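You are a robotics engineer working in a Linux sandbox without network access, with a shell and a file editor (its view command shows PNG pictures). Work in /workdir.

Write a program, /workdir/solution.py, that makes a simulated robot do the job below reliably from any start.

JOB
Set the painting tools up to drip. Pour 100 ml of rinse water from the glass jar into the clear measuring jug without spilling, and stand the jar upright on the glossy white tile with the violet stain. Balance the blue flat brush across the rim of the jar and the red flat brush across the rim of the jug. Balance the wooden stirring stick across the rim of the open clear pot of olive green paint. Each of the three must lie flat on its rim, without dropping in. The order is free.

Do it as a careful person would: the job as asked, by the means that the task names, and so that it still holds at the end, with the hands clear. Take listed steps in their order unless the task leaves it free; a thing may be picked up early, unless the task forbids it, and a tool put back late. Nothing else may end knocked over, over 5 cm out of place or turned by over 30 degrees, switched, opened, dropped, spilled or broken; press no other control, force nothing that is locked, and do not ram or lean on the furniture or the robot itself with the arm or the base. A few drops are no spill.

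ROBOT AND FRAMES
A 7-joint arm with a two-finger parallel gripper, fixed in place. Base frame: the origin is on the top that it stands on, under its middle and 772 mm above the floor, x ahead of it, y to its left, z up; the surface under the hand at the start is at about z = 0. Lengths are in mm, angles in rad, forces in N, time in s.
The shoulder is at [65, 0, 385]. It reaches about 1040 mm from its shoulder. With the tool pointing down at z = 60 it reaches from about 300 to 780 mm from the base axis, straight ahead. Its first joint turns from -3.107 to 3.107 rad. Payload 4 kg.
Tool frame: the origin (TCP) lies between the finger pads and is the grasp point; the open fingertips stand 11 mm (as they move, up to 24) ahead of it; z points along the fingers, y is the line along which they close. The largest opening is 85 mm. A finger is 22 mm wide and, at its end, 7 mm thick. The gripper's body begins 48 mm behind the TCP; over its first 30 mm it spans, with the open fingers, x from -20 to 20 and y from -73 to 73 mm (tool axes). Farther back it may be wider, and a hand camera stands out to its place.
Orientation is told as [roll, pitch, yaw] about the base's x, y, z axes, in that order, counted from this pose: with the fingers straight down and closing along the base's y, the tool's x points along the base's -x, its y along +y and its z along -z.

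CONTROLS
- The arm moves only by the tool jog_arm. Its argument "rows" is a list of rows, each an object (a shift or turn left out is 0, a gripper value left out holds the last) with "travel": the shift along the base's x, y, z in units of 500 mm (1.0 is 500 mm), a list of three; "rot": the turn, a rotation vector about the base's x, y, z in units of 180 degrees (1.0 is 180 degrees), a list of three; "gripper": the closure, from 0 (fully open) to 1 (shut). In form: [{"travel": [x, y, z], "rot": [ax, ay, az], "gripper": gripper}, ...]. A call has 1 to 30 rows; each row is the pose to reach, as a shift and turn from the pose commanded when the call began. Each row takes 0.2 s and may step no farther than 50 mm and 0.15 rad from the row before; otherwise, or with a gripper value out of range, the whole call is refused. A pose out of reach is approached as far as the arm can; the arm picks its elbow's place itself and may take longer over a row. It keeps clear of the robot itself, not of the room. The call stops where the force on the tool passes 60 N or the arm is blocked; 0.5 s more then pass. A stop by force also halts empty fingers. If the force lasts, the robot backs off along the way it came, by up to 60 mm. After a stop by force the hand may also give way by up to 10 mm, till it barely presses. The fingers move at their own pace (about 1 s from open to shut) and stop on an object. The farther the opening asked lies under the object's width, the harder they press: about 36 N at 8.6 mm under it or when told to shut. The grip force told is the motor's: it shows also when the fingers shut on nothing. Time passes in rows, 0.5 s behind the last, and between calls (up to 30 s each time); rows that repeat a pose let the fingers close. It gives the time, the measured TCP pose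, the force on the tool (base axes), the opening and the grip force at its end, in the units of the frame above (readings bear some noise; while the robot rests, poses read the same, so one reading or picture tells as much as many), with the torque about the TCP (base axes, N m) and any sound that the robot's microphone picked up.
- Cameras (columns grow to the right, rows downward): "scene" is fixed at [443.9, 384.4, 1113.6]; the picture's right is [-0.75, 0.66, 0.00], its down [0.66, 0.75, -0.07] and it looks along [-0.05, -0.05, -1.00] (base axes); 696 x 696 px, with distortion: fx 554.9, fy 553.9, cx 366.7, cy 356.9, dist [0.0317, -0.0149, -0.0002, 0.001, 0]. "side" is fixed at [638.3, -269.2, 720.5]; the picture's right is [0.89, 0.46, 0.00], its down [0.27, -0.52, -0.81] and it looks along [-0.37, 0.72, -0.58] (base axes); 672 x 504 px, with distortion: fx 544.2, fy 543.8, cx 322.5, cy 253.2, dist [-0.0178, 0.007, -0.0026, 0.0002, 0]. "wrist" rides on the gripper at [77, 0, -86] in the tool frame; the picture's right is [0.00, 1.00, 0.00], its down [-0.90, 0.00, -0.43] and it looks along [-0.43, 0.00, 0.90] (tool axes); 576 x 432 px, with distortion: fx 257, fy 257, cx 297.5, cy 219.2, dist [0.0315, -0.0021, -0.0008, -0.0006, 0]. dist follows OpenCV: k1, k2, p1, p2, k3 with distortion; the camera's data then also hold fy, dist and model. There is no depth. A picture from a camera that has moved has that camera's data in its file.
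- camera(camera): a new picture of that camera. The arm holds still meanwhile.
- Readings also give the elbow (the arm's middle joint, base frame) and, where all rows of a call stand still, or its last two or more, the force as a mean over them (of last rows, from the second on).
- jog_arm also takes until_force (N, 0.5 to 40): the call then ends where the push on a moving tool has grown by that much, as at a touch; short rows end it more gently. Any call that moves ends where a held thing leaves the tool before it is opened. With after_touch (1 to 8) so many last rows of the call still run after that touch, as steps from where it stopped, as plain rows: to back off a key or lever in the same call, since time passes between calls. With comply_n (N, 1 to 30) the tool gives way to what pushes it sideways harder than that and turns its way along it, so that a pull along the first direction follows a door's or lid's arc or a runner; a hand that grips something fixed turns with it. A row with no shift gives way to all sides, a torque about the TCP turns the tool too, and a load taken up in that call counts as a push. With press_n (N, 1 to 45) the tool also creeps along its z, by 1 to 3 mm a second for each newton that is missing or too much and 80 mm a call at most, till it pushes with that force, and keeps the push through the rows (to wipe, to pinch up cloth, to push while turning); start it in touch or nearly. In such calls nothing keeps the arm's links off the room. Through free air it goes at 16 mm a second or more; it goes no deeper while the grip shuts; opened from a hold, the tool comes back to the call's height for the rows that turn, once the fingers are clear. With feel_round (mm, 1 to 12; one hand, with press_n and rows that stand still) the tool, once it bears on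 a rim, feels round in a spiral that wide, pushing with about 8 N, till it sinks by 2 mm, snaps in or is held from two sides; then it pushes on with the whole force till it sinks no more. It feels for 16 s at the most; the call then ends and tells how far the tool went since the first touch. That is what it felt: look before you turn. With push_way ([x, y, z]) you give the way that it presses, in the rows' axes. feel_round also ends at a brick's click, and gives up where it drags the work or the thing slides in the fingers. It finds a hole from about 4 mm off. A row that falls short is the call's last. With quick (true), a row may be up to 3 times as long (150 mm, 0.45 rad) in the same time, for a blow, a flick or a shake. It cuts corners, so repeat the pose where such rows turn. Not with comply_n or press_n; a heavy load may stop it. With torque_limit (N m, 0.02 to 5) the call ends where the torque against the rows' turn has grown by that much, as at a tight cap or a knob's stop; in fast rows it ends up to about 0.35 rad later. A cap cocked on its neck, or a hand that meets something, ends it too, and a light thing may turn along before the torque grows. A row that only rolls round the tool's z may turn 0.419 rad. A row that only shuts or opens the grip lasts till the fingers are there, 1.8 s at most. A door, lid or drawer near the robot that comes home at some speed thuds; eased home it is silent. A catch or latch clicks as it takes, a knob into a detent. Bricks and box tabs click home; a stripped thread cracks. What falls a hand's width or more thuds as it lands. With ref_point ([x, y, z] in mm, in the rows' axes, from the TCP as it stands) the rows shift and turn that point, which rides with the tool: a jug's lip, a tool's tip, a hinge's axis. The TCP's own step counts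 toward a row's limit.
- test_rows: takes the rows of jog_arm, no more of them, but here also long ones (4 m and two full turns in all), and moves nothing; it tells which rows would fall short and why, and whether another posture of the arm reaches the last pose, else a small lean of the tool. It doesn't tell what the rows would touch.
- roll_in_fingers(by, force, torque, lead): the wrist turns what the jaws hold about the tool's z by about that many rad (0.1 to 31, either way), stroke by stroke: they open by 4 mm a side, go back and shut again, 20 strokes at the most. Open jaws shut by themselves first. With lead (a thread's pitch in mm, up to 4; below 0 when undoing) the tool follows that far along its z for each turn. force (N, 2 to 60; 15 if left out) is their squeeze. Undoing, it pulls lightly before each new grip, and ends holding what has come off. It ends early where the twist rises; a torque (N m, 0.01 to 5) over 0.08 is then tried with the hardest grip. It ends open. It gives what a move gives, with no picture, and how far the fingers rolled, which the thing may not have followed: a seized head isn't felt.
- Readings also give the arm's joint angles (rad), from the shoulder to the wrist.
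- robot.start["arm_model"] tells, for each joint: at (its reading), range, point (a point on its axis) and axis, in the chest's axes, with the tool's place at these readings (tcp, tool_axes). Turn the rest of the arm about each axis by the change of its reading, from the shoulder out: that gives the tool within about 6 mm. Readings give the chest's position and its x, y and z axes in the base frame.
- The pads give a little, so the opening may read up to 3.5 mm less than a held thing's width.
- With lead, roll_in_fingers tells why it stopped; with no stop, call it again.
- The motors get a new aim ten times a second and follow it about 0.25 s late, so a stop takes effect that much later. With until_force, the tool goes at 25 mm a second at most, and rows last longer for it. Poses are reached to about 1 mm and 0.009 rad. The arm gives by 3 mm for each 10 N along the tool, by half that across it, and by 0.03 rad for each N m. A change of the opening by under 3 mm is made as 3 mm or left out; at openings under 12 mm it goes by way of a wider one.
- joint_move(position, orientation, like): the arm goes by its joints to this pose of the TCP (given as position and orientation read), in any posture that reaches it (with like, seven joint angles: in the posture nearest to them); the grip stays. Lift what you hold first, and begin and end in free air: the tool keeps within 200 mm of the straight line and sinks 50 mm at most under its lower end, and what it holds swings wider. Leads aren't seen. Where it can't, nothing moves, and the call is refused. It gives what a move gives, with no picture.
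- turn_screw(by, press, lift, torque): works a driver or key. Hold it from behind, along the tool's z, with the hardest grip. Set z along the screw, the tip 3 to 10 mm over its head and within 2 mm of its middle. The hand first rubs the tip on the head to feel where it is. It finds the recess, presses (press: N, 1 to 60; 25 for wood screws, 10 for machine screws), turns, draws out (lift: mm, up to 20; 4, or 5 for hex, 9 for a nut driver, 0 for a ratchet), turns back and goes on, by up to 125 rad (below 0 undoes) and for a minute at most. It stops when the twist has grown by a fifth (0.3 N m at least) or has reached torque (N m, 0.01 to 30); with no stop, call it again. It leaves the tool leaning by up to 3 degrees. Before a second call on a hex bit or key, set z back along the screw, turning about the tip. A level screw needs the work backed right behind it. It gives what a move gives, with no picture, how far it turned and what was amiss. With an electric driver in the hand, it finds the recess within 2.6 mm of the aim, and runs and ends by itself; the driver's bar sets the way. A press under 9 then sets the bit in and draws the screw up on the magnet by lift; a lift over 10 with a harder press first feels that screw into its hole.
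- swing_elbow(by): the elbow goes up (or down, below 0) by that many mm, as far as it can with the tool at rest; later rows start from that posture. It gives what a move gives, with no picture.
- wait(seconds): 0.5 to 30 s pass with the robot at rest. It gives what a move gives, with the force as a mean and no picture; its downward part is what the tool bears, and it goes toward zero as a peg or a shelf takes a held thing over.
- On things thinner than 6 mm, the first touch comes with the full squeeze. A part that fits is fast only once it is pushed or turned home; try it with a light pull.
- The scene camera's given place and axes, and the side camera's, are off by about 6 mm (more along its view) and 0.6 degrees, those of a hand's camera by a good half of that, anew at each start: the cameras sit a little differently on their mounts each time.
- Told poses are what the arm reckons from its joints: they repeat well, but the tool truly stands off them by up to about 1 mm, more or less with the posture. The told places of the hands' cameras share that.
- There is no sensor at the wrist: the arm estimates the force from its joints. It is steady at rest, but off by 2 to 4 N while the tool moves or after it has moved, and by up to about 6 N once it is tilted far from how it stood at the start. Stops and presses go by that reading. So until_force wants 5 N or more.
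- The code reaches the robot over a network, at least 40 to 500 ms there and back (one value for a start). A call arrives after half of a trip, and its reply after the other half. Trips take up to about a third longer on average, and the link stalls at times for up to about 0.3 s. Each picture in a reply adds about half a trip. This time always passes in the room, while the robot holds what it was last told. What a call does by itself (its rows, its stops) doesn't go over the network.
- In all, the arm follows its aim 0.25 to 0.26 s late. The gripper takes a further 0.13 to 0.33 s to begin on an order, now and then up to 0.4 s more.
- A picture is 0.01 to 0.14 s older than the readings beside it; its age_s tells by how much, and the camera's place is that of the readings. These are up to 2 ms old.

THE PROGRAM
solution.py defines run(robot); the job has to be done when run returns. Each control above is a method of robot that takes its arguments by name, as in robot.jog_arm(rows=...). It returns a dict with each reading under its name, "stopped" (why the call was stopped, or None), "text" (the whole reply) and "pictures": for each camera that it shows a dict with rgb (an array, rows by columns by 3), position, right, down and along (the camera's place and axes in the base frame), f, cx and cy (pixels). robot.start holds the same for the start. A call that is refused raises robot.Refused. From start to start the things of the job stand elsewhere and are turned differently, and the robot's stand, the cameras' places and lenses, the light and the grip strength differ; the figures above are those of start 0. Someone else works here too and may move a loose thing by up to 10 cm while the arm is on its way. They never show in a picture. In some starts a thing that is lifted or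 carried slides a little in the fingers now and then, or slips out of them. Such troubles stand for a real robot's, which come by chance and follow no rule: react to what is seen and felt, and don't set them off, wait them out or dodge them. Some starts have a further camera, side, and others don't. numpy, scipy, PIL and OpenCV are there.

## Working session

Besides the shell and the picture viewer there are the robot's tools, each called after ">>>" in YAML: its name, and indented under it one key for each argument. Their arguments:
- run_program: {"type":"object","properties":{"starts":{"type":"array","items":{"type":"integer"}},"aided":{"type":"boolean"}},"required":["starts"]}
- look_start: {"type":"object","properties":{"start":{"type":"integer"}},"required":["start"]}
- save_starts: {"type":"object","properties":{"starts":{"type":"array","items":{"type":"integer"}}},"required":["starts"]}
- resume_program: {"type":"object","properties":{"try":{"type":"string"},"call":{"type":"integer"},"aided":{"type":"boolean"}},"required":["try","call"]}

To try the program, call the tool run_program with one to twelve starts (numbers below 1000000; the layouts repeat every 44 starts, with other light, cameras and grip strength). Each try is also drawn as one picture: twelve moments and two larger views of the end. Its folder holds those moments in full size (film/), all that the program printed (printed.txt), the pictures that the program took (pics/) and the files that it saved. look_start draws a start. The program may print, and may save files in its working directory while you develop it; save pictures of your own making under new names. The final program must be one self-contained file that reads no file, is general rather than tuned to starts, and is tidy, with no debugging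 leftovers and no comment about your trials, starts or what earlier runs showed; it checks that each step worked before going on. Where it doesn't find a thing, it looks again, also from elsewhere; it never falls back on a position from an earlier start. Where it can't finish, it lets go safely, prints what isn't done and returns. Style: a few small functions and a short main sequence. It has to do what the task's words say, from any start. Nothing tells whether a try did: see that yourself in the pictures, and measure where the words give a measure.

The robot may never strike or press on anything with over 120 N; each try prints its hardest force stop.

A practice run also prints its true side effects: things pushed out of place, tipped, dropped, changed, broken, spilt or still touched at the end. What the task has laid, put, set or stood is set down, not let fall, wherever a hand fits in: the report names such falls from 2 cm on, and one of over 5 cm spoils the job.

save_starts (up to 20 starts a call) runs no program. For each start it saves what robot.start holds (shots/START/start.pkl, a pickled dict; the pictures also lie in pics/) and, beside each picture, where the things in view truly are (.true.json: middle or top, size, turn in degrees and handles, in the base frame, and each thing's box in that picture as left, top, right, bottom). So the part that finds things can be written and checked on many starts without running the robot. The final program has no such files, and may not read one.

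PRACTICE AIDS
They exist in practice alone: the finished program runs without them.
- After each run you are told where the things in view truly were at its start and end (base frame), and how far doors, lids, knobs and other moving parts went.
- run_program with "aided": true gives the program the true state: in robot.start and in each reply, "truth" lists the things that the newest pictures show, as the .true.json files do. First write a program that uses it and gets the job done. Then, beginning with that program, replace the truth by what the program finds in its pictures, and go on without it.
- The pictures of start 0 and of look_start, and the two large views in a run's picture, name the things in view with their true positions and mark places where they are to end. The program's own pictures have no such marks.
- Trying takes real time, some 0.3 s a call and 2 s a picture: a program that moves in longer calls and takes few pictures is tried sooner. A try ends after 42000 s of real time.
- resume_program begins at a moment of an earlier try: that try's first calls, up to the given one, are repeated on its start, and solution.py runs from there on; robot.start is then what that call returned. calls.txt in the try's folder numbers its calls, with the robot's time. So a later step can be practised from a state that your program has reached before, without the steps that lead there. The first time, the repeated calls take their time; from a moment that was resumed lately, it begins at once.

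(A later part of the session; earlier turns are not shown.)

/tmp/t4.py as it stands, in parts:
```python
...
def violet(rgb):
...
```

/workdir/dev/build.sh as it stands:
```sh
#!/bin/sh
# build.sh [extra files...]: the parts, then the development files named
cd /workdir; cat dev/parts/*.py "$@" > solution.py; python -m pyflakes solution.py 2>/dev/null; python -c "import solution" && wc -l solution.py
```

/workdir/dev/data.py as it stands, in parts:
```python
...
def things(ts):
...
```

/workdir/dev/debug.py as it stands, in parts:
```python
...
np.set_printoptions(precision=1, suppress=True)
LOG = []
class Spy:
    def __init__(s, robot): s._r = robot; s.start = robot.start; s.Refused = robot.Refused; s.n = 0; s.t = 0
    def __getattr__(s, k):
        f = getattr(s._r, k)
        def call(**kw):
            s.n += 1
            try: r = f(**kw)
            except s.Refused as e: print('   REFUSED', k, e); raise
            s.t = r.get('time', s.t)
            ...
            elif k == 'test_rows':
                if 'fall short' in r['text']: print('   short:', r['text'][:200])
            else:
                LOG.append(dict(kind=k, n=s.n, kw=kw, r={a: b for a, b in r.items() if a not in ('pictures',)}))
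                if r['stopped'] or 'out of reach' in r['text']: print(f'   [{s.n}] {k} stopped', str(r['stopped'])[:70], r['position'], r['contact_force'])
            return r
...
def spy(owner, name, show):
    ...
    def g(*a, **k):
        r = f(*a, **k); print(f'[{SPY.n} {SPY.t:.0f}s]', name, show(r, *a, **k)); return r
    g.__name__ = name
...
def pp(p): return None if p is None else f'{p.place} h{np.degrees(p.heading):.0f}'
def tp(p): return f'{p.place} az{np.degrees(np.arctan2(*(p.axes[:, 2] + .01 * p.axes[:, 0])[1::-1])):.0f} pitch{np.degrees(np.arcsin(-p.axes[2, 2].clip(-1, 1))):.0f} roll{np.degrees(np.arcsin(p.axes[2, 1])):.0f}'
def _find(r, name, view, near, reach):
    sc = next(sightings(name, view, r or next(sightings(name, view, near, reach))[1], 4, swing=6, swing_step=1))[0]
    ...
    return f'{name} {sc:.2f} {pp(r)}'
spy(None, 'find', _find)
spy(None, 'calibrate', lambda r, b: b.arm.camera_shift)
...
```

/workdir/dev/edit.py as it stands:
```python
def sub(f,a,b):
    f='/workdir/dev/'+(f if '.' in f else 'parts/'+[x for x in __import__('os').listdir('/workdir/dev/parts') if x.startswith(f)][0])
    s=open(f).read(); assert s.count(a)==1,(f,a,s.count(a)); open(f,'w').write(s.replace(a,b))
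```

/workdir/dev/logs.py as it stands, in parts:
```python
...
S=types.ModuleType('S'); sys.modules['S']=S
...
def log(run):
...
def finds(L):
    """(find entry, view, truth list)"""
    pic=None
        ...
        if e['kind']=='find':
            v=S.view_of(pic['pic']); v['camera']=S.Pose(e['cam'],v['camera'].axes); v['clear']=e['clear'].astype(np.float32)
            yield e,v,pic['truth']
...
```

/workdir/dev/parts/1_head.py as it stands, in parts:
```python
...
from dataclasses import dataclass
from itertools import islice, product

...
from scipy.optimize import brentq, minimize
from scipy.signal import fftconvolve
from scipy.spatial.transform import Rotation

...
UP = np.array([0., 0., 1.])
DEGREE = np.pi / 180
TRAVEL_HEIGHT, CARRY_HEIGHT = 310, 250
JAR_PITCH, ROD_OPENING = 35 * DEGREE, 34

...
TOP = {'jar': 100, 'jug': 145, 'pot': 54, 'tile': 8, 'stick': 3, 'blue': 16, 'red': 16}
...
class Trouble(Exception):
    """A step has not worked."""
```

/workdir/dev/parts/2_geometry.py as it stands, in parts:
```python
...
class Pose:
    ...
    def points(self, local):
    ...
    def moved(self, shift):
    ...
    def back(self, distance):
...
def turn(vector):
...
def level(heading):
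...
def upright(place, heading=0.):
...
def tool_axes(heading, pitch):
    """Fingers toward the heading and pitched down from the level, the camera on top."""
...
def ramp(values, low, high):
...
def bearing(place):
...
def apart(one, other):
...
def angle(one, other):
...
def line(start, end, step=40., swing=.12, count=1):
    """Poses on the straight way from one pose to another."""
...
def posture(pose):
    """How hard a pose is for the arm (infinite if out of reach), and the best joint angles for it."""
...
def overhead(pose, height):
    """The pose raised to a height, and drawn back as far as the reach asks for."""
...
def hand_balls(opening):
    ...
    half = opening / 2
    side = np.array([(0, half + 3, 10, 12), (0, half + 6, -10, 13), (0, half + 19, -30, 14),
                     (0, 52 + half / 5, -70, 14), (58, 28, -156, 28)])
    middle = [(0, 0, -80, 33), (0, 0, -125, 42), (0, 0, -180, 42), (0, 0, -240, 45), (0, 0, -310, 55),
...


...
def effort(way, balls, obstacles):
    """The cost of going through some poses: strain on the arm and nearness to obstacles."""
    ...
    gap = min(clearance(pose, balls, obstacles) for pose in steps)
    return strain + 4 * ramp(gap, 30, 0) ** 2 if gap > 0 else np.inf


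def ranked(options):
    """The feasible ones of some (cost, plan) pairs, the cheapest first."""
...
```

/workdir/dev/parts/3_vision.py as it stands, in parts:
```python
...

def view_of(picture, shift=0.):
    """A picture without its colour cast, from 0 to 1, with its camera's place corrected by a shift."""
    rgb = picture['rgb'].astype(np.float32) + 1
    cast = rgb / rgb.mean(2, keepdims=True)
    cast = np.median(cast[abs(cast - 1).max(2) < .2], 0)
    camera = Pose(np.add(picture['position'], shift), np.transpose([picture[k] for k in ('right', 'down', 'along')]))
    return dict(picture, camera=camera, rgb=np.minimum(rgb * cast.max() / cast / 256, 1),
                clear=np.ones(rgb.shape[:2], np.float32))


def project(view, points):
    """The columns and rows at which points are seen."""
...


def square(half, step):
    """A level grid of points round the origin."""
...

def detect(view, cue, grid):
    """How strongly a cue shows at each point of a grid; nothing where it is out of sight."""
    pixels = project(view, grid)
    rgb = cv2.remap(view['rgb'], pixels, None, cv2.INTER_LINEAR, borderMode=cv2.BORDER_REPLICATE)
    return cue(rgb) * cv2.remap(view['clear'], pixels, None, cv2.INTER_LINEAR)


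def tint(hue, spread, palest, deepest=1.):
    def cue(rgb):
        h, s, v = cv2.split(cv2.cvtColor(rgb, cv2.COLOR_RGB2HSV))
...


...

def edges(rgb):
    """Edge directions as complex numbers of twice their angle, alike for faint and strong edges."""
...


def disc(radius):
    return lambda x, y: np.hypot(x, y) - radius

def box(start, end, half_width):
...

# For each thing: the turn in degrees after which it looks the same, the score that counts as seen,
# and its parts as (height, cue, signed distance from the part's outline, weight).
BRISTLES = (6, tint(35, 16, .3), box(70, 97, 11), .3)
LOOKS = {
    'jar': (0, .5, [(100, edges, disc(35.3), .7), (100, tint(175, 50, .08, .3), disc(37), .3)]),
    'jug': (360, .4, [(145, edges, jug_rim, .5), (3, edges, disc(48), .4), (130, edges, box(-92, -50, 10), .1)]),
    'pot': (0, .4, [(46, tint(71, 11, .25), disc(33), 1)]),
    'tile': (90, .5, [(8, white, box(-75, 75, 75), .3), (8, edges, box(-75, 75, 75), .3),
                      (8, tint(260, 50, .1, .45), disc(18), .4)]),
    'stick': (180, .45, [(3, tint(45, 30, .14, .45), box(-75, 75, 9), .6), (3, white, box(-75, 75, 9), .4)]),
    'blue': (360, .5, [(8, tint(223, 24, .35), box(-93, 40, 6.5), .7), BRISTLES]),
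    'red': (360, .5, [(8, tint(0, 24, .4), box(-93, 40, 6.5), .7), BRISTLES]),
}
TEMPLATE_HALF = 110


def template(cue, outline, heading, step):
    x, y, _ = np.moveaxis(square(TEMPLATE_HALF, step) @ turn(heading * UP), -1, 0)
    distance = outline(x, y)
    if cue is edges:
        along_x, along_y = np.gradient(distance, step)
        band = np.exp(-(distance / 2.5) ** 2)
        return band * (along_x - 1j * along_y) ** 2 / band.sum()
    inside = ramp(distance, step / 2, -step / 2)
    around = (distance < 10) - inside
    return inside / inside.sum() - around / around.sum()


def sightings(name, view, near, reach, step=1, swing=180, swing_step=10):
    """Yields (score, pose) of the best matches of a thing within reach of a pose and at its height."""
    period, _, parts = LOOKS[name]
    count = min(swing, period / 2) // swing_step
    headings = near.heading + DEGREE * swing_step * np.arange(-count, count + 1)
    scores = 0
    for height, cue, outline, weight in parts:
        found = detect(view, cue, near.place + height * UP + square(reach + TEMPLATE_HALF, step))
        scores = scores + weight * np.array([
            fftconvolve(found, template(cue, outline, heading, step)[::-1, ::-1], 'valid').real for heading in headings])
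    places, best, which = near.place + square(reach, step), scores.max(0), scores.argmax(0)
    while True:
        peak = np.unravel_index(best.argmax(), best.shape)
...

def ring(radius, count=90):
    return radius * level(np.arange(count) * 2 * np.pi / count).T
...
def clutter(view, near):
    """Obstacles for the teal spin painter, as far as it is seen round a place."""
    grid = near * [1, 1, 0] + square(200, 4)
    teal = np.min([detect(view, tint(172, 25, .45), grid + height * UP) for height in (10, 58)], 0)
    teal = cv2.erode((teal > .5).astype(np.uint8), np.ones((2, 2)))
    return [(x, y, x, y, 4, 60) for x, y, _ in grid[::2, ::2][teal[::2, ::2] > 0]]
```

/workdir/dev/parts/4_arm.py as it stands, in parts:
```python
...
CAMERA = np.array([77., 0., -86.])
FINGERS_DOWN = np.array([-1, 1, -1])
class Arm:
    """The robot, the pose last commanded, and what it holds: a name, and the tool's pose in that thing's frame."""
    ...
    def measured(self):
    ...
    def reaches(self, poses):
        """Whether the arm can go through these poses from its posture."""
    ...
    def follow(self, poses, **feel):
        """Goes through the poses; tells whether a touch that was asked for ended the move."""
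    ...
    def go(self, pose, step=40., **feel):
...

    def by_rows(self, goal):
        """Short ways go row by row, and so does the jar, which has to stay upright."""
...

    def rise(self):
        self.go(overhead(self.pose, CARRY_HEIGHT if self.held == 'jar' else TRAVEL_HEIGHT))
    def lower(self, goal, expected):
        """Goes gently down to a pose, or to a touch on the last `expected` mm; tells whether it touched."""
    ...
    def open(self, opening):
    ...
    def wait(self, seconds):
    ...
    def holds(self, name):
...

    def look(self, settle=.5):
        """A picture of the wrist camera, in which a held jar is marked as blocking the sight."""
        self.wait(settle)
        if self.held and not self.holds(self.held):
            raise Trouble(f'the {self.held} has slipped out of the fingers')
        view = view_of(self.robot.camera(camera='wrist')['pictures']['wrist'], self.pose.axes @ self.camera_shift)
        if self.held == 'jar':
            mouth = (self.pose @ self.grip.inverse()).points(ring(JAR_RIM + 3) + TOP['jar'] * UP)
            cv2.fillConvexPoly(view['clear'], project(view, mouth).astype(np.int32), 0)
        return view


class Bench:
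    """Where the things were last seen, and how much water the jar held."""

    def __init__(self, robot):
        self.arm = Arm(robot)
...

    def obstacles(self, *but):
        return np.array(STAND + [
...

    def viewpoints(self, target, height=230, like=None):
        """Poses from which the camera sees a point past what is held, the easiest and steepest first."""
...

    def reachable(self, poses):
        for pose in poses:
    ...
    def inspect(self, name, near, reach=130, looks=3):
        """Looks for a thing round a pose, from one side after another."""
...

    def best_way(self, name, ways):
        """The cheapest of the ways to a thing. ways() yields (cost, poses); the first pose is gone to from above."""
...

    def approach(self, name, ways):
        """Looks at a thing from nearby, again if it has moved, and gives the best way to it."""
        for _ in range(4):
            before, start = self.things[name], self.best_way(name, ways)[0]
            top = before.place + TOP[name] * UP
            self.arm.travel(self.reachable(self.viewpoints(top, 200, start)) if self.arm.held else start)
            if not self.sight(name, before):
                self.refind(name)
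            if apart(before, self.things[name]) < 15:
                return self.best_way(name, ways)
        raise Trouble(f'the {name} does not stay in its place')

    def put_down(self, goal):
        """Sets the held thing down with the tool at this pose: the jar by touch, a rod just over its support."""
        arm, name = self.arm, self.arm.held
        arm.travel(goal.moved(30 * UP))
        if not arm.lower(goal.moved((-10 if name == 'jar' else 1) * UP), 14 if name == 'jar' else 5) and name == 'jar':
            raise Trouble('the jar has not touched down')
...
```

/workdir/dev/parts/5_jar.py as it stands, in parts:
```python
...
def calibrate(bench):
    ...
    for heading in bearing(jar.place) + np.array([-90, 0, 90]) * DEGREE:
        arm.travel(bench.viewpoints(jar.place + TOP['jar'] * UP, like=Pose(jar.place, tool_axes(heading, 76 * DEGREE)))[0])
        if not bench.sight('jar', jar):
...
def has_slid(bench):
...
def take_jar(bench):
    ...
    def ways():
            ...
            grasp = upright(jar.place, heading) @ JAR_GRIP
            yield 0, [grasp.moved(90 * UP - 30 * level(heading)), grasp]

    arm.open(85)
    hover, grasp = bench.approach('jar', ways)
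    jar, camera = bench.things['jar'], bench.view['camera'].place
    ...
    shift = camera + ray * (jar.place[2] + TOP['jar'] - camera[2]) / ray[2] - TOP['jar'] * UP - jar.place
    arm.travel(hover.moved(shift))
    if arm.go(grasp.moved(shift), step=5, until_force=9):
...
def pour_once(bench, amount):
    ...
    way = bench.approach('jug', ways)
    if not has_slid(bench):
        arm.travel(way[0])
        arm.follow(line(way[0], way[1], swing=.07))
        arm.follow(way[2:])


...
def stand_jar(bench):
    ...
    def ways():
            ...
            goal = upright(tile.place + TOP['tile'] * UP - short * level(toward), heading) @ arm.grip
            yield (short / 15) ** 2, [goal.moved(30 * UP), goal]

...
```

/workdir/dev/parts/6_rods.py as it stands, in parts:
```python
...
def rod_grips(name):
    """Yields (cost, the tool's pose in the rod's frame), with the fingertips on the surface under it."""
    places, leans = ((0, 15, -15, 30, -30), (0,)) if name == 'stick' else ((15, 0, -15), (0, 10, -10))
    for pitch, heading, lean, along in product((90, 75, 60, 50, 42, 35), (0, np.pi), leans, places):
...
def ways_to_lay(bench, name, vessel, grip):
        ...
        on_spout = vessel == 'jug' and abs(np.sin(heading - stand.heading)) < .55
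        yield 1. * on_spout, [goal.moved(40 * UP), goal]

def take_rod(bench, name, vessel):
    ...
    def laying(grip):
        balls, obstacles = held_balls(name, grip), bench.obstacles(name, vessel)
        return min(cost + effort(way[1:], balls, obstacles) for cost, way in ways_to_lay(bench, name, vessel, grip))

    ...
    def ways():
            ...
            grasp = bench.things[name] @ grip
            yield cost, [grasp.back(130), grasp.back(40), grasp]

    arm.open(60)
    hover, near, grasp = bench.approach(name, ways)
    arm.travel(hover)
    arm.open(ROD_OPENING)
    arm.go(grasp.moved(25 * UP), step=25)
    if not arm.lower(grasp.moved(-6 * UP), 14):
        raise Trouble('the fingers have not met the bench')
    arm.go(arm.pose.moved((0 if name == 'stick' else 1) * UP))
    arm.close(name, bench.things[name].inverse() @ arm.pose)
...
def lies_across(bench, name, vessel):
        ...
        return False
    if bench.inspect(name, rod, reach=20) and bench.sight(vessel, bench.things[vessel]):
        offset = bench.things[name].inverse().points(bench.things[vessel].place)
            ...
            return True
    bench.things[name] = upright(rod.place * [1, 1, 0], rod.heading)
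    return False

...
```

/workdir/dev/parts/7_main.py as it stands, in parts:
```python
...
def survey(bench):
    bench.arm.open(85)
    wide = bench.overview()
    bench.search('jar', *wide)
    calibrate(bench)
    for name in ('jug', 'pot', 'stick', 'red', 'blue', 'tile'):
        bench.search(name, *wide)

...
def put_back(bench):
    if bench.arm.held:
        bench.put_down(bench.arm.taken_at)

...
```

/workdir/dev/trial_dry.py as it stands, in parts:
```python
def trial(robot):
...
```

View /workdir/view/m.png

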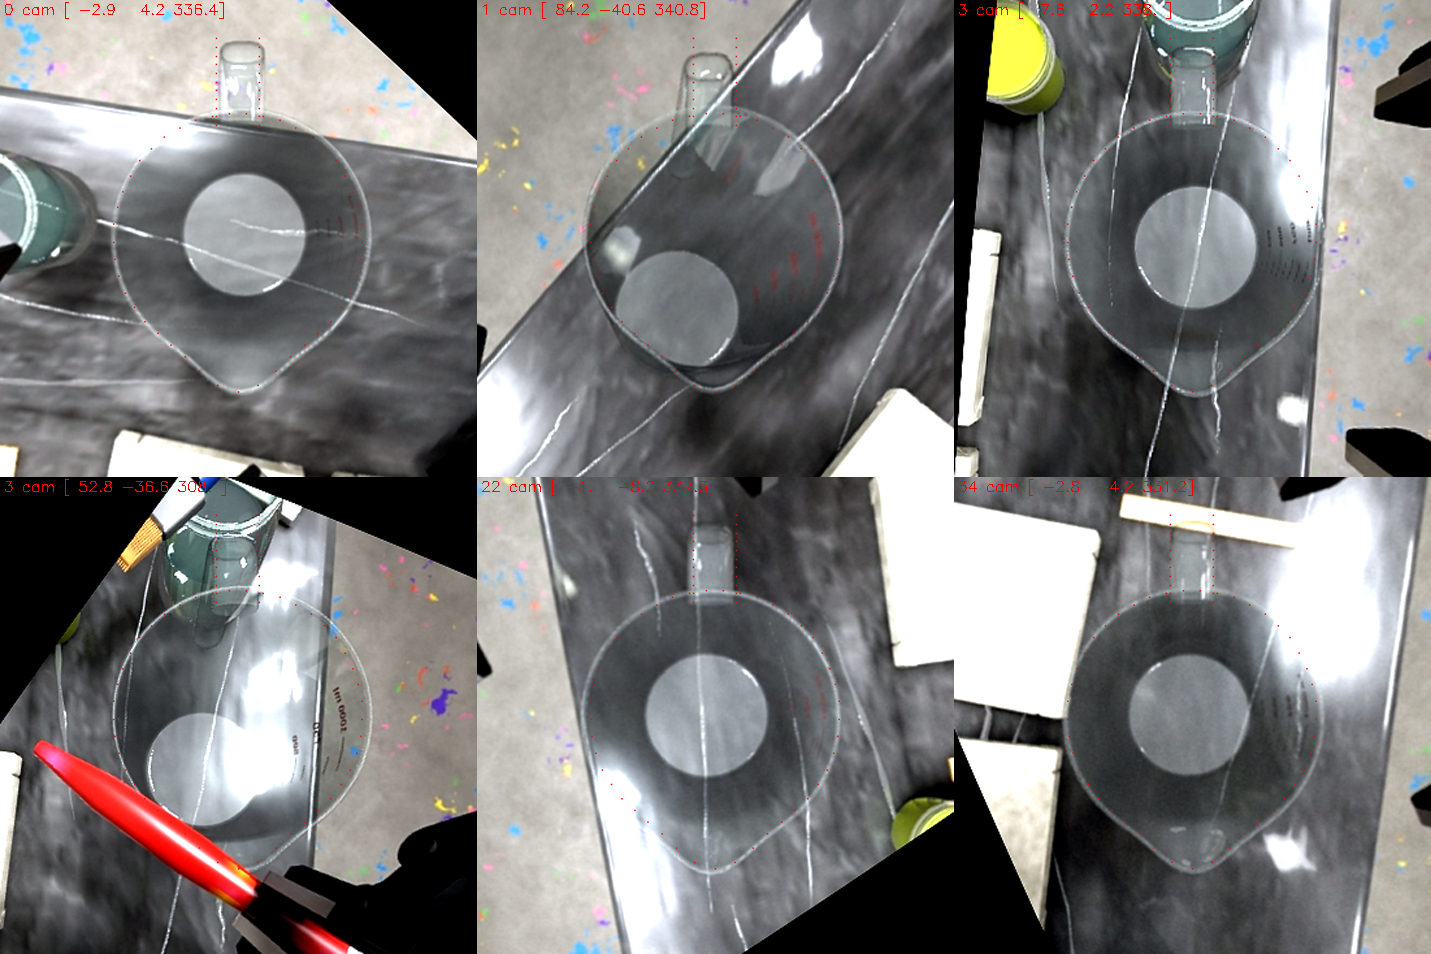

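```bash
cd /workdir && python - <<'EOF'
import sys; sys.path.insert(0,'dev')
from edit import sub
sub('1',"from itertools import islice, product","from itertools import cycle, islice, product")
sub('1',"from scipy.signal import fftconvolve\n","")
sub('1',"35 * DEGREE, 34","35 * DEGREE, 30")
sub('2',"""    side = np.array([(0, half + 3, 10, 12), (0, half + 6, -10, 13), (0, half + 19, -30, 14),
                     (0, 52 + half / 5, -70, 14), (58, 28, -156, 28)])""","""    tip = [(x, half + 3, z, 5) for x in (-7, 0, 7) for z in (9, 19)]
    side = np.array(tip + [(0, half + 6, -10, 13), (0, half + 19, -30, 14), (0, half / 2 + 36, -48, 14),
                           (0, half / 5 + 52, -70, 14), (58, 28, -156, 28)])""")
sub('2',"ramp(gap, 30, 0) ** 2 if gap > 0 else np.inf","ramp(gap, 25, 0) ** 2 - 5 * min(gap, 0) if gap > -3 else np.inf")
s=open('dev/parts/3_vision.py').read()
a=s.index('def view_of'); b=s.index('def project')
s=s[:a]+'''def view_of(picture, shift=0.):
    """A picture without its colour cast, from 0 to 1, with its camera's place corrected by a shift."""
    rgb = picture['rgb'].astype(np.float32) + 1
    cast = rgb / rgb.mean(2, keepdims=True)
    cast = np.median(cast[abs(cast - 1).max(2) < .2], 0)
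    camera = Pose(np.add(picture['position'], shift), np.transpose([picture[k] for k in ('right', 'down', 'along')]))
    return dict(picture, camera=camera, rgb=np.minimum(rgb * cast.max() / cast / 256, 1))


'''+s[b:]
a=s.index('def detect'); b=s.index('def tint')
s=s[:a]+'''def detect(view, cue, grid):
    """How strongly a cue shows at each point of a grid; nothing where it is out of sight."""
    pixels = project(view, grid)
    found = cue(cv2.remap(view['rgb'], pixels, None, cv2.INTER_LINEAR, borderMode=cv2.BORDER_REPLICATE))
    found[((pixels < 0) | (pixels > view['rgb'].shape[1::-1])).any(-1)] = 0
    return found


'''+s[b:]
a=s.index('def edges'); b=s.index('def disc')
s=s[:a]+'''def violet(rgb):
    """Even a trace of violet on a white ground, which is all that overexposure leaves."""
    red, green, blue = cv2.split(cv2.GaussianBlur(rgb, (0, 0), 1))
    return ramp(np.minimum(red, blue) - green, .004, .025) * ramp(cv2.blur(rgb.min(2), (35, 35)), .55, .75)


def edges(rgb):
    """Edge directions as vectors of twice their angle, alike for faint and strong edges."""
    along_x, along_y = np.gradient(cv2.GaussianBlur(np.log(rgb.mean(2) + .05), (0, 0), .8))
    return doubled(along_x, along_y) / (cv2.GaussianBlur(along_x ** 2 + along_y ** 2, (0, 0), 1) + .008 ** 2)[..., None]


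def doubled(x, y):
    return np.dstack([x * x - y * y, 2 * x * y])


'''+s[b:]
a=s.index('# For each thing'); b=s.index('def ring')
s=s[:a]+'''# For each thing: the turn in degrees after which it looks the same, the score that counts as seen,
# and its parts as (height, cue, signed distance from the part's outline, weight).
BRISTLES = (6, tint(35, 16, .3), box(70, 97, 11), .3)
SQUARE, SLAT = box(-75, 75, 75), box(-75, 75, 9)
LOOKS = {
    'jar': (0, .5, [(100, edges, disc(35.3), .7), (100, tint(175, 50, .08, .3), disc(37), .3)]),
    'jug': (360, .4, [(145, edges, jug_rim, .55), (3, edges, disc(48), .3), (137, edges, box(-91, -50, 10), .15)]),
    'pot': (0, .4, [(46, tint(71, 11, .25), disc(33), 1)]),
    'tile': (90, .25, [(8, white, SQUARE, .25), (8, edges, SQUARE, .35), (8, violet, disc(15), .4)]),
    'stain': (0, .15, [(8, violet, disc(15), 1)]),
    'stick': (180, .45, [(3, tint(45, 40, .1, .45), SLAT, .35), (3, white, SLAT, .3), (3, edges, SLAT, .35)]),
    'blue': (360, .5, [(8, tint(223, 24, .35), box(-93, 40, 6.5), .7), BRISTLES]),
    'red': (360, .5, [(8, tint(0, 24, .4), box(-93, 40, 6.5), .7), BRISTLES]),
}
TEMPLATE_HALF = 110


def template(cue, outline, heading, step):
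    x, y, _ = np.moveaxis(square(TEMPLATE_HALF, step) @ turn(heading * UP), -1, 0)
    distance = outline(x, y)
    if cue is edges:
        band = np.exp(-(distance / 2.5) ** 2)[..., None]
        return np.float32(band * doubled(*np.gradient(distance, step)) / band.sum())
    inside = ramp(distance, step / 2, -step / 2)
    around = (distance < 10) - inside
    return np.float32(inside / inside.sum() - around / around.sum())


def sightings(name, view, near, reach, step=1, swing=180, swing_step=8):
    """Yields (score, pose) of the best matches of a thing within reach of a pose and at its height."""
    period, _, parts = LOOKS[name]
    count = min(swing, period / 2) // swing_step
    grid = near.place + square(reach + TEMPLATE_HALF, step)
    maps = [np.float32(detect(view, cue, grid + height * UP)) for height, cue, _, _ in parts]
    best, headings = -np.inf, 0.
    for heading in near.heading + DEGREE * swing_step * np.arange(-count, count + 1):
        score = sum(weight * cv2.matchTemplate(found, template(cue, outline, heading, step), cv2.TM_CCORR)
                    for found, (_, cue, outline, weight) in zip(maps, parts))
        best, headings = np.maximum(best, score), np.where(score > best, heading, headings)
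    places = near.place + square(reach, step)
    while True:
        peak = np.unravel_index(best.argmax(), best.shape)
        yield best[peak], upright(places[peak], headings[peak])
        best[np.linalg.norm(places - places[peak], axis=-1) < 80] = -1


def find(name, view, near, reach, share=1.):
    """The pose of a thing in a picture that shows at least this share of it, or None."""
    _, rough = next(sightings(name, view, near, reach))
    score, pose = next(sightings(name, view, rough, 4, swing=6, swing_step=1))
    return pose if score > share * LOOKS[name][1] else None


'''+s[b:]
s=s.replace("for height in (10, 58)], 0)","for height in (10, 68)], 0)").replace("(x, y, x, y, 4, 60)","(x, y, x, y, 4, 70)")
open('dev/parts/3_vision.py','w').write(s)

s=open('dev/parts/4_arm.py').read()
a=s.index('    def by_rows'); b=s.index('    def rise')
s=s[:a]+'''    def swing_to(self, goal):
        """Goes by the joints, into the posture that is best for the goal; tells whether there was such a way."""
        self.rise()
        above = overhead(goal, TRAVEL_HEIGHT)
        orientation = Rotation.from_matrix(above.axes * FINGERS_DOWN).as_euler('xyz')
        try:
            self.reading = self.robot.joint_move(position=above.place.tolist(), orientation=orientation.tolist(),
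                                                 like=posture(goal)[1].tolist())
        except self.robot.Refused:
            return False
        self.pose = self.measured() if self.reading['stopped'] else above
        if self.reading['stopped']:
            raise Trouble(self.reading['stopped'])
        self.go(goal)
        return True

    def travel(self, *goals):
        """Goes to the first goal that it can get to: row by row if that is near, or if it holds the jar."""
        for goal in goals:
            near = apart(self.pose, goal) < 250 and angle(self.pose, goal) < .6
            if not (self.held == 'jar' or near and self.reaches(self.way(goal))) and self.swing_to(goal):
                return
            if self.reaches(self.way(goal)):
                return self.follow(self.way(goal))
        raise Trouble('the arm finds no way there')

'''+s[b:]
a=s.index('    def look'); b=s.index('    def obstacles')
s=s[:a]+'''    def look(self, settle=.5):
        self.wait(settle)
        if self.held and not self.holds(self.held):
            raise Trouble(f'the {self.held} has slipped out of the fingers')
        return view_of(self.robot.camera(camera='wrist')['pictures']['wrist'], self.pose.axes @ self.camera_shift)


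class Bench:
    """Where the things were last seen, and how much water the jar held."""

    def __init__(self, robot):
        self.arm = Arm(robot)
        self.things, self.clutter, self.wide_views, self.detours = {}, {}, [], cycle((0, 140, -140))
        self.view = self.middle = self.water_before = self.water = self.skew = None

'''+s[b:]
a=s.index('    def sight'); b=s.index('    def viewpoints')
s=s[:a]+'''    def is_tile(self, pose):
        """A white square is the tile if it lies where that was, or if any picture shows the stain on it."""
        return ('tile' in self.things and apart(pose, self.things['tile']) < 130
                or any(find('stain', view, pose, 40) for view in [self.view, *self.wide_views]))

    def sight(self, name, near, reach=130, share=1.):
        """Looks for a thing from here, and notes its pose if it is seen."""
        self.view = self.arm.look()
        pose = find(name, self.view, near, reach, share)
        if not pose or name == 'tile' and not self.is_tile(pose):
            return False
        self.things[name], self.clutter[name] = pose, clutter(self.view, pose.place)
        return True

    def in_place(self, name):
        """Whether a thing that is partly hidden by the hand is still where it was seen."""
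        self.view = self.arm.look()
        pose = find(name, self.view, self.things[name], 110, share=.5)
        return bool(pose) and apart(pose, self.things[name]) < 7

'''+s[b:]
a=s.index('    def reachable'); b=s.index('    def best_way')
s=s[:a]+'''    def inspect(self, name, near, reach=130, looks=3, like=None):
        """Looks for a thing round a pose, from one side after another."""
        poses, eyes = self.viewpoints(near.place + TOP[name] * UP, like=like), []
        for _ in range(looks):
            self.arm.travel(*poses)
            if self.sight(name, near, reach):
                return True
            eyes.append(self.view['camera'].place)
            poses.sort(key=lambda pose: -min(110, *np.linalg.norm(eyes - pose.points(CAMERA), axis=1)))
        return False

    def overview(self):
        """Takes wide pictures of the bench, by the scene camera and from two high poses that differ each time."""
        views = [view_of(self.arm.robot.camera(camera='scene')['pictures']['scene'])]
        camera, aside = views[0]['camera'], next(self.detours)
        middle = camera.place - camera.axes[:, 2] * camera.place[2] / camera.axes[2, 2]
        self.middle = upright(middle, bearing(middle))
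        for ahead in (-170, 170):
            self.arm.travel(*self.viewpoints(self.middle.points([ahead, aside, 0]), 430))
            views.append(self.arm.look())
        self.wide_views = views

    def search(self, name):
        """Looks closely at the likeliest places in the wide pictures until it finds the thing."""
        matches = [match for view in self.wide_views for match in islice(sightings(name, view, self.middle, 650, 2), 4)]
        places = ranked((-score, pose) for score, pose in matches if self.viewpoints(pose.place + TOP[name] * UP))
        for _ in range(4):
            if places and self.inspect(name, places[0], 60, looks=2):
                return
            places = [pose for pose in places if apart(pose, places[0]) > 60]
        raise Trouble(f'the {name} is not found')

    def refind(self, name, like=None):
        if not self.inspect(name, self.things[name], like=like):
            self.overview()
            self.search(name)

'''+s[b:]
a=s.index('    def approach'); b=s.index('    def put_down')
s=s[:a]+'''    def approach(self, name, ways):
        """Looks at a thing from above, and again after the first two poses of the way to it; gives the rest of that way."""
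        for again in range(5):
            before = self.things[name]
            self.refind(name, like=self.best_way(name, ways)[0])
            way = self.best_way(name, ways)
            self.arm.travel(way[0])
            self.arm.follow(line(way[0], way[1], 20, .07))
            if self.in_place(name) or again and apart(before, self.things[name]) < 5:
                return way[2:]
            self.arm.follow(line(way[1], way[0], 20, .07))
        raise Trouble(f'the {name} does not stay in its place')

'''+s[b:]
s=s.replace("        arm.travel(goal.moved(30 * UP))\n        if not arm.lower(goal.moved((-10 if name == 'jar' else 1) * UP), 14 if name == 'jar' else 5) and name == 'jar':",
 "        if not arm.lower(goal.moved((-14 if name == 'jar' else 1) * UP), 18 if name == 'jar' else 5) and name == 'jar':")
open('dev/parts/4_arm.py','w').write(s)

sub('5',"arm.travel(bench.viewpoints(jar.place + TOP['jar'] * UP, like=Pose(jar.place, tool_axes(heading, 76 * DEGREE)))[0])",
 "arm.travel(*bench.viewpoints(jar.place + TOP['jar'] * UP, like=Pose(jar.place, tool_axes(heading, 76 * DEGREE))))")
sub('5',"yield 0, [grasp.moved(90 * UP - 30 * level(heading)), grasp]","yield 0, [grasp.moved(100 * UP - 30 * level(heading)), grasp.moved(54 * UP - 15 * level(heading)), grasp]")
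sub('5',"hover, grasp = bench.approach('jar', ways)","grasp, = bench.approach('jar', ways)")
sub('5',"arm.travel(hover.moved(shift))","arm.go(arm.pose.moved(shift))")
sub('5',"""    if not has_slid(bench):
        arm.travel(way[0])
        arm.follow(line(way[0], way[1], swing=.07))
        arm.follow(way[2:])
""","""    if not has_slid(bench):
        arm.follow(way)
""")
sub('5',"[goal.moved(30 * UP), goal]","[goal.moved(60 * UP), goal.moved(25 * UP), goal]")
sub('6',"(0, 10, -10))","(0, 10, -10, 20, -20))")
sub('6',"[goal.moved(40 * UP), goal]","[goal.moved(60 * UP), goal.moved(25 * UP), goal]")
sub('6',"effort(way[1:], balls, obstacles)","effort(way[-1:], balls, obstacles)")
sub('6',"[grasp.back(130), grasp.back(40), grasp]","[grasp.moved(30 * UP).back(70), grasp.moved(30 * UP), grasp]")
sub('6',"""    arm.open(60)
    hover, near, grasp = bench.approach(name, ways)
    arm.travel(hover)
    arm.open(ROD_OPENING)
    arm.go(grasp.moved(25 * UP), step=25)
    if not arm.lower(grasp.moved(-6 * UP), 14):
        raise Trouble('the fingers have not met the bench')
""","""    arm.open(ROD_OPENING)
    grasp, = bench.approach(name, ways)
    if not arm.lower(grasp.moved(-14 * UP), 20):
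        raise Trouble('the fingers have not met the bench')
""")
sub('6',"""    bench.things[name] = upright(rod.place * [1, 1, 0], rod.heading)
    return False""","""    bench.overview()
    bench.search(name)
    return False""")
sub('6',"bench.sight(vessel, bench.things[vessel])","bench.sight(vessel, bench.things[vessel], share=.6)")
sub('7',"""    wide = bench.overview()
    bench.search('jar', *wide)""","""    bench.overview()
    bench.search('jar')""")
sub('7',"bench.search(name, *wide)","bench.search(name)")
sub('7',"        bench.put_down(bench.arm.taken_at)","        bench.arm.travel(bench.arm.taken_at.moved(30 * UP))\n        bench.put_down(bench.arm.taken_at)")
s=open('dev/debug.py').read()
s=s.replace("LOG = []","LOG = []\nTRACE = []\n_print = print\ndef note(*a): TRACE.append(' '.join(str(x) for x in a)); open('trace.txt', 'a').write(TRACE[-1] + '\\n')\ndef print(*a): note('>>', *a); _print(f'[{SPY.n}]', *a)")
s=s.replace("print('   REFUSED'","note('   REFUSED'").replace("print('   short:'","note('   short:'").replace("print(f'   [{s.n}] {k} stopped', str(r['stopped'])[:70]","note(f'   [{s.n}] {k} stopped', str(r['stopped'])[:45]").replace("print(f'[{SPY.n} {SPY.t:.0f}s]'","note(f'[{SPY.n} {SPY.t:.0f}s]'")
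a=s.index('def _find'); b=s.index("spy(None, 'find'")
s=s[:a]+'''def _find(r, name, view, near, reach, share=1.):
    sc, p = next(sightings(name, view, r or next(sightings(name, view, near, reach))[1], 4, swing=6, swing_step=1))
    if name != 'stain': LOG.append(dict(kind='find', name=name, near=(near.place, near.heading), reach=reach, share=share, cam=view['camera'].place, got=r and (r.place, r.heading), score=sc))
    return f'{name} {sc:.2f} share {share} {"" if r else "NONE"} {pp(p)} off {apart(p, near):.0f}'
'''+s[b:]
open('dev/debug.py','w').write(s)
s=open('dev/logs.py').read().replace("; v['clear']=e['clear'].astype(np.float32)",""); open('dev/logs.py','w').write(s)
EOF
dev/build.sh dev/debug.py dev/trial_dry.py
cat > dev/t_find.py <<'EOF'
# replays the logged finds with the present templates and compares with the truth
import sys,time; sys.path.insert(0,'/workdir/dev')
from logs import *
names=sys.argv[1].split(',')
def truth_of(name,t,near):
    key={'jar':'rinse jar','jug':'measuring jug','pot':'pot of olive paint','tile':'mixing tile','stick':'stirring stick'}.get(name,'flat brush')
    c=[x for x in t if x['name']==key]
    if not c: return None
    x=min(c,key=lambda x:np.hypot(*(np.array(x['centre'][:2])-near[:2])))
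    p=np.array(x['centre'][:2],float); y=np.radians(x.get('yaw',0))
    if name=='jug': p=p-14*np.array([np.cos(y),np.sin(y)]); y+=np.pi
    return p,y
for pat in sys.argv[2:]:
  for d in sorted(glob.glob(f'/workdir/runs/{pat}*/log.pkl')):
    out=[]
    for e,v,t in finds(log(d[:-8])):
        if e['name'] not in names: continue
        near=S.upright(*e['near']); g=S.sightings(e['name'],v,near,e['reach']); s1,p=next(g); s2=next(g)[0]
        sc,p=next(S.sightings(e['name'],v,p,4,swing=6,swing_step=1)); tr=truth_of(e['name'],t,p.place); per=S.LOOKS[e['name']][0]
        err='?' if tr is None else f"{np.hypot(*(p.place[:2]-tr[0])):.0f}"+(f"/{(np.degrees(p.heading-tr[1])+per/2)%per-per/2:.0f}" if per else '')
        out.append(f"{e['name'] if len(names)>1 else ''}{'*' if e.get('share',1)<1 else ''}{sc:.2f}({max(s2,0):.2f}) {err}")
    print(d.split('/')[-2],' | '.join(out))
EOF
for n in jug stick tile; do echo $n; python dev/t_find.py $n 011; done
```

```text
980 solution.py
jug
011_start0 0.62(0.12) 1/0
011_start1 0.56(0.11) 2/1
011_start22 0.64(0.13) 1/0 | 0.62(0.09) 1/0 | 0.65(0.15) 1/0
011_start3 0.58(0.11) 2/1 | 0.53(0.23) 1/2 | 0.41(0.21) 2/1
011_start34 0.65(0.15) 1/0 | 0.67(0.14) 2/0 | 0.66(0.15) 2/0
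stick
011_start0 0.70(0.28) 0/0 | 0.64(0.25) 1/0 | 0.65(0.00) 1/-0
011_start1 0.67(0.29) 3/0 | 0.64(0.25) 2/0 | 0.58(0.00) 3/0 | 0.54(0.00) 3/0 | 0.50(0.00) 3/0
011_start22 0.70(0.28) 0/0 | 0.69(0.29) 0/0 | 0.69(0.28) 1/0
011_start3 0.66(0.12) 1/0 | 0.68(0.31) 1/0 | 0.67(0.28) 1/0 | 0.69(0.28) 0/0 | 0.69(0.00) 1/0
011_start34 0.74(0.29) 1/0 | 0.73(0.28) 1/0 | 0.73(0.28) 1/0
tile
011_start0 0.59(0.07) 1/0
011_start1 0.55(0.08) 2/0
011_start22 0.35(0.10) 653/18 | 0.36(0.11) 653/18 | 0.33(0.08) 1/-0 | 0.43(0.08) 1/-0 | 0.34(0.07) 821/23 | 0.31(0.11) 821/23 | 0.18(0.12) 444/26 | 0.14(0.05) 489/8 | 0.29(0.08) 0/-0 | 0.32(0.08) 1/-0 | 0.37(0.10) 653/18 | 0.35(0.09) 653/18 | 0.34(0.09) 821/23 | 0.32(0.10) 821/23 | 0.25(0.11) 765/38 | 0.23(0.13) 723/20 | 0.37(0.10) 653/18 | 0.36(0.10) 654/18 | 0.29(0.08) 0/-0 | 0.30(0.08) 1/-0 | 0.33(0.07) 821/23 | 0.33(0.12) 799/22 | 0.17(0.12) 445/22 | 0.13(0.05) 489/14
011_start3 0.55(0.05) 9/-1
011_start34 0.64(0.12) 1/0 | 0.63(0.12) 1/0 | 0.36(0.10) 642/-8 | 0.34(0.08) 644/-8 | 0.34(0.07) 809/-3 | 0.33(0.12) 787/-4 | 0.62(0.11) 1/0 | 0.61(0.11) 1/0 | 0.37(0.10) 642/-8 | 0.33(0.08) 643/-8 | 0.34(0.08) 809/-3 | 0.32(0.12) 787/-4 | 0.21(0.07) 369/-3 | 0.03(0.02) 472/-23 | 0.62(0.11) 1/0 | 0.62(0.11) 1/0 | 0.36(0.09) 643/-8 | 0.34(0.08) 643/-8 | 0.34(0.08) 809/-3 | 0.33(0.12) 787/-4 | 0.21(0.07) 369/-2 | 0.03(0.02) 471/-23
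```

```bash
cd /workdir && python - <<'EOF'
import sys; sys.path.insert(0,'dev')
from edit import sub
sub('3',"rough, 4, swing=6","rough, 12, swing=6")
sub('3',"'stick': (180, .45,","'stick': (180, .42,")
EOF
sed -i 's/, 4, swing=6/, 12, swing=6/; s/,4,swing=6/,12,swing=6/' dev/debug.py dev/t_find.py; python dev/t_find.py tile 011_start3/.. 011_start3 | cut -c1-200; dev/build.sh dev/debug.py dev/trial_dry.py
```

```text
011_start3 0.60(0.05) 1/-0
011_start34 0.64(0.12) 1/0 | 0.63(0.12) 1/0 | 0.36(0.10) 642/-8 | 0.34(0.08) 644/-8 | 0.34(0.07) 809/-3 | 0.33(0.12) 787/-4 | 0.62(0.11) 1/0 | 0.61(0.11) 1/0 | 0.37(0.10) 642/-8 | 0.33(0.08) 643/-8 | 
980 solution.py
```

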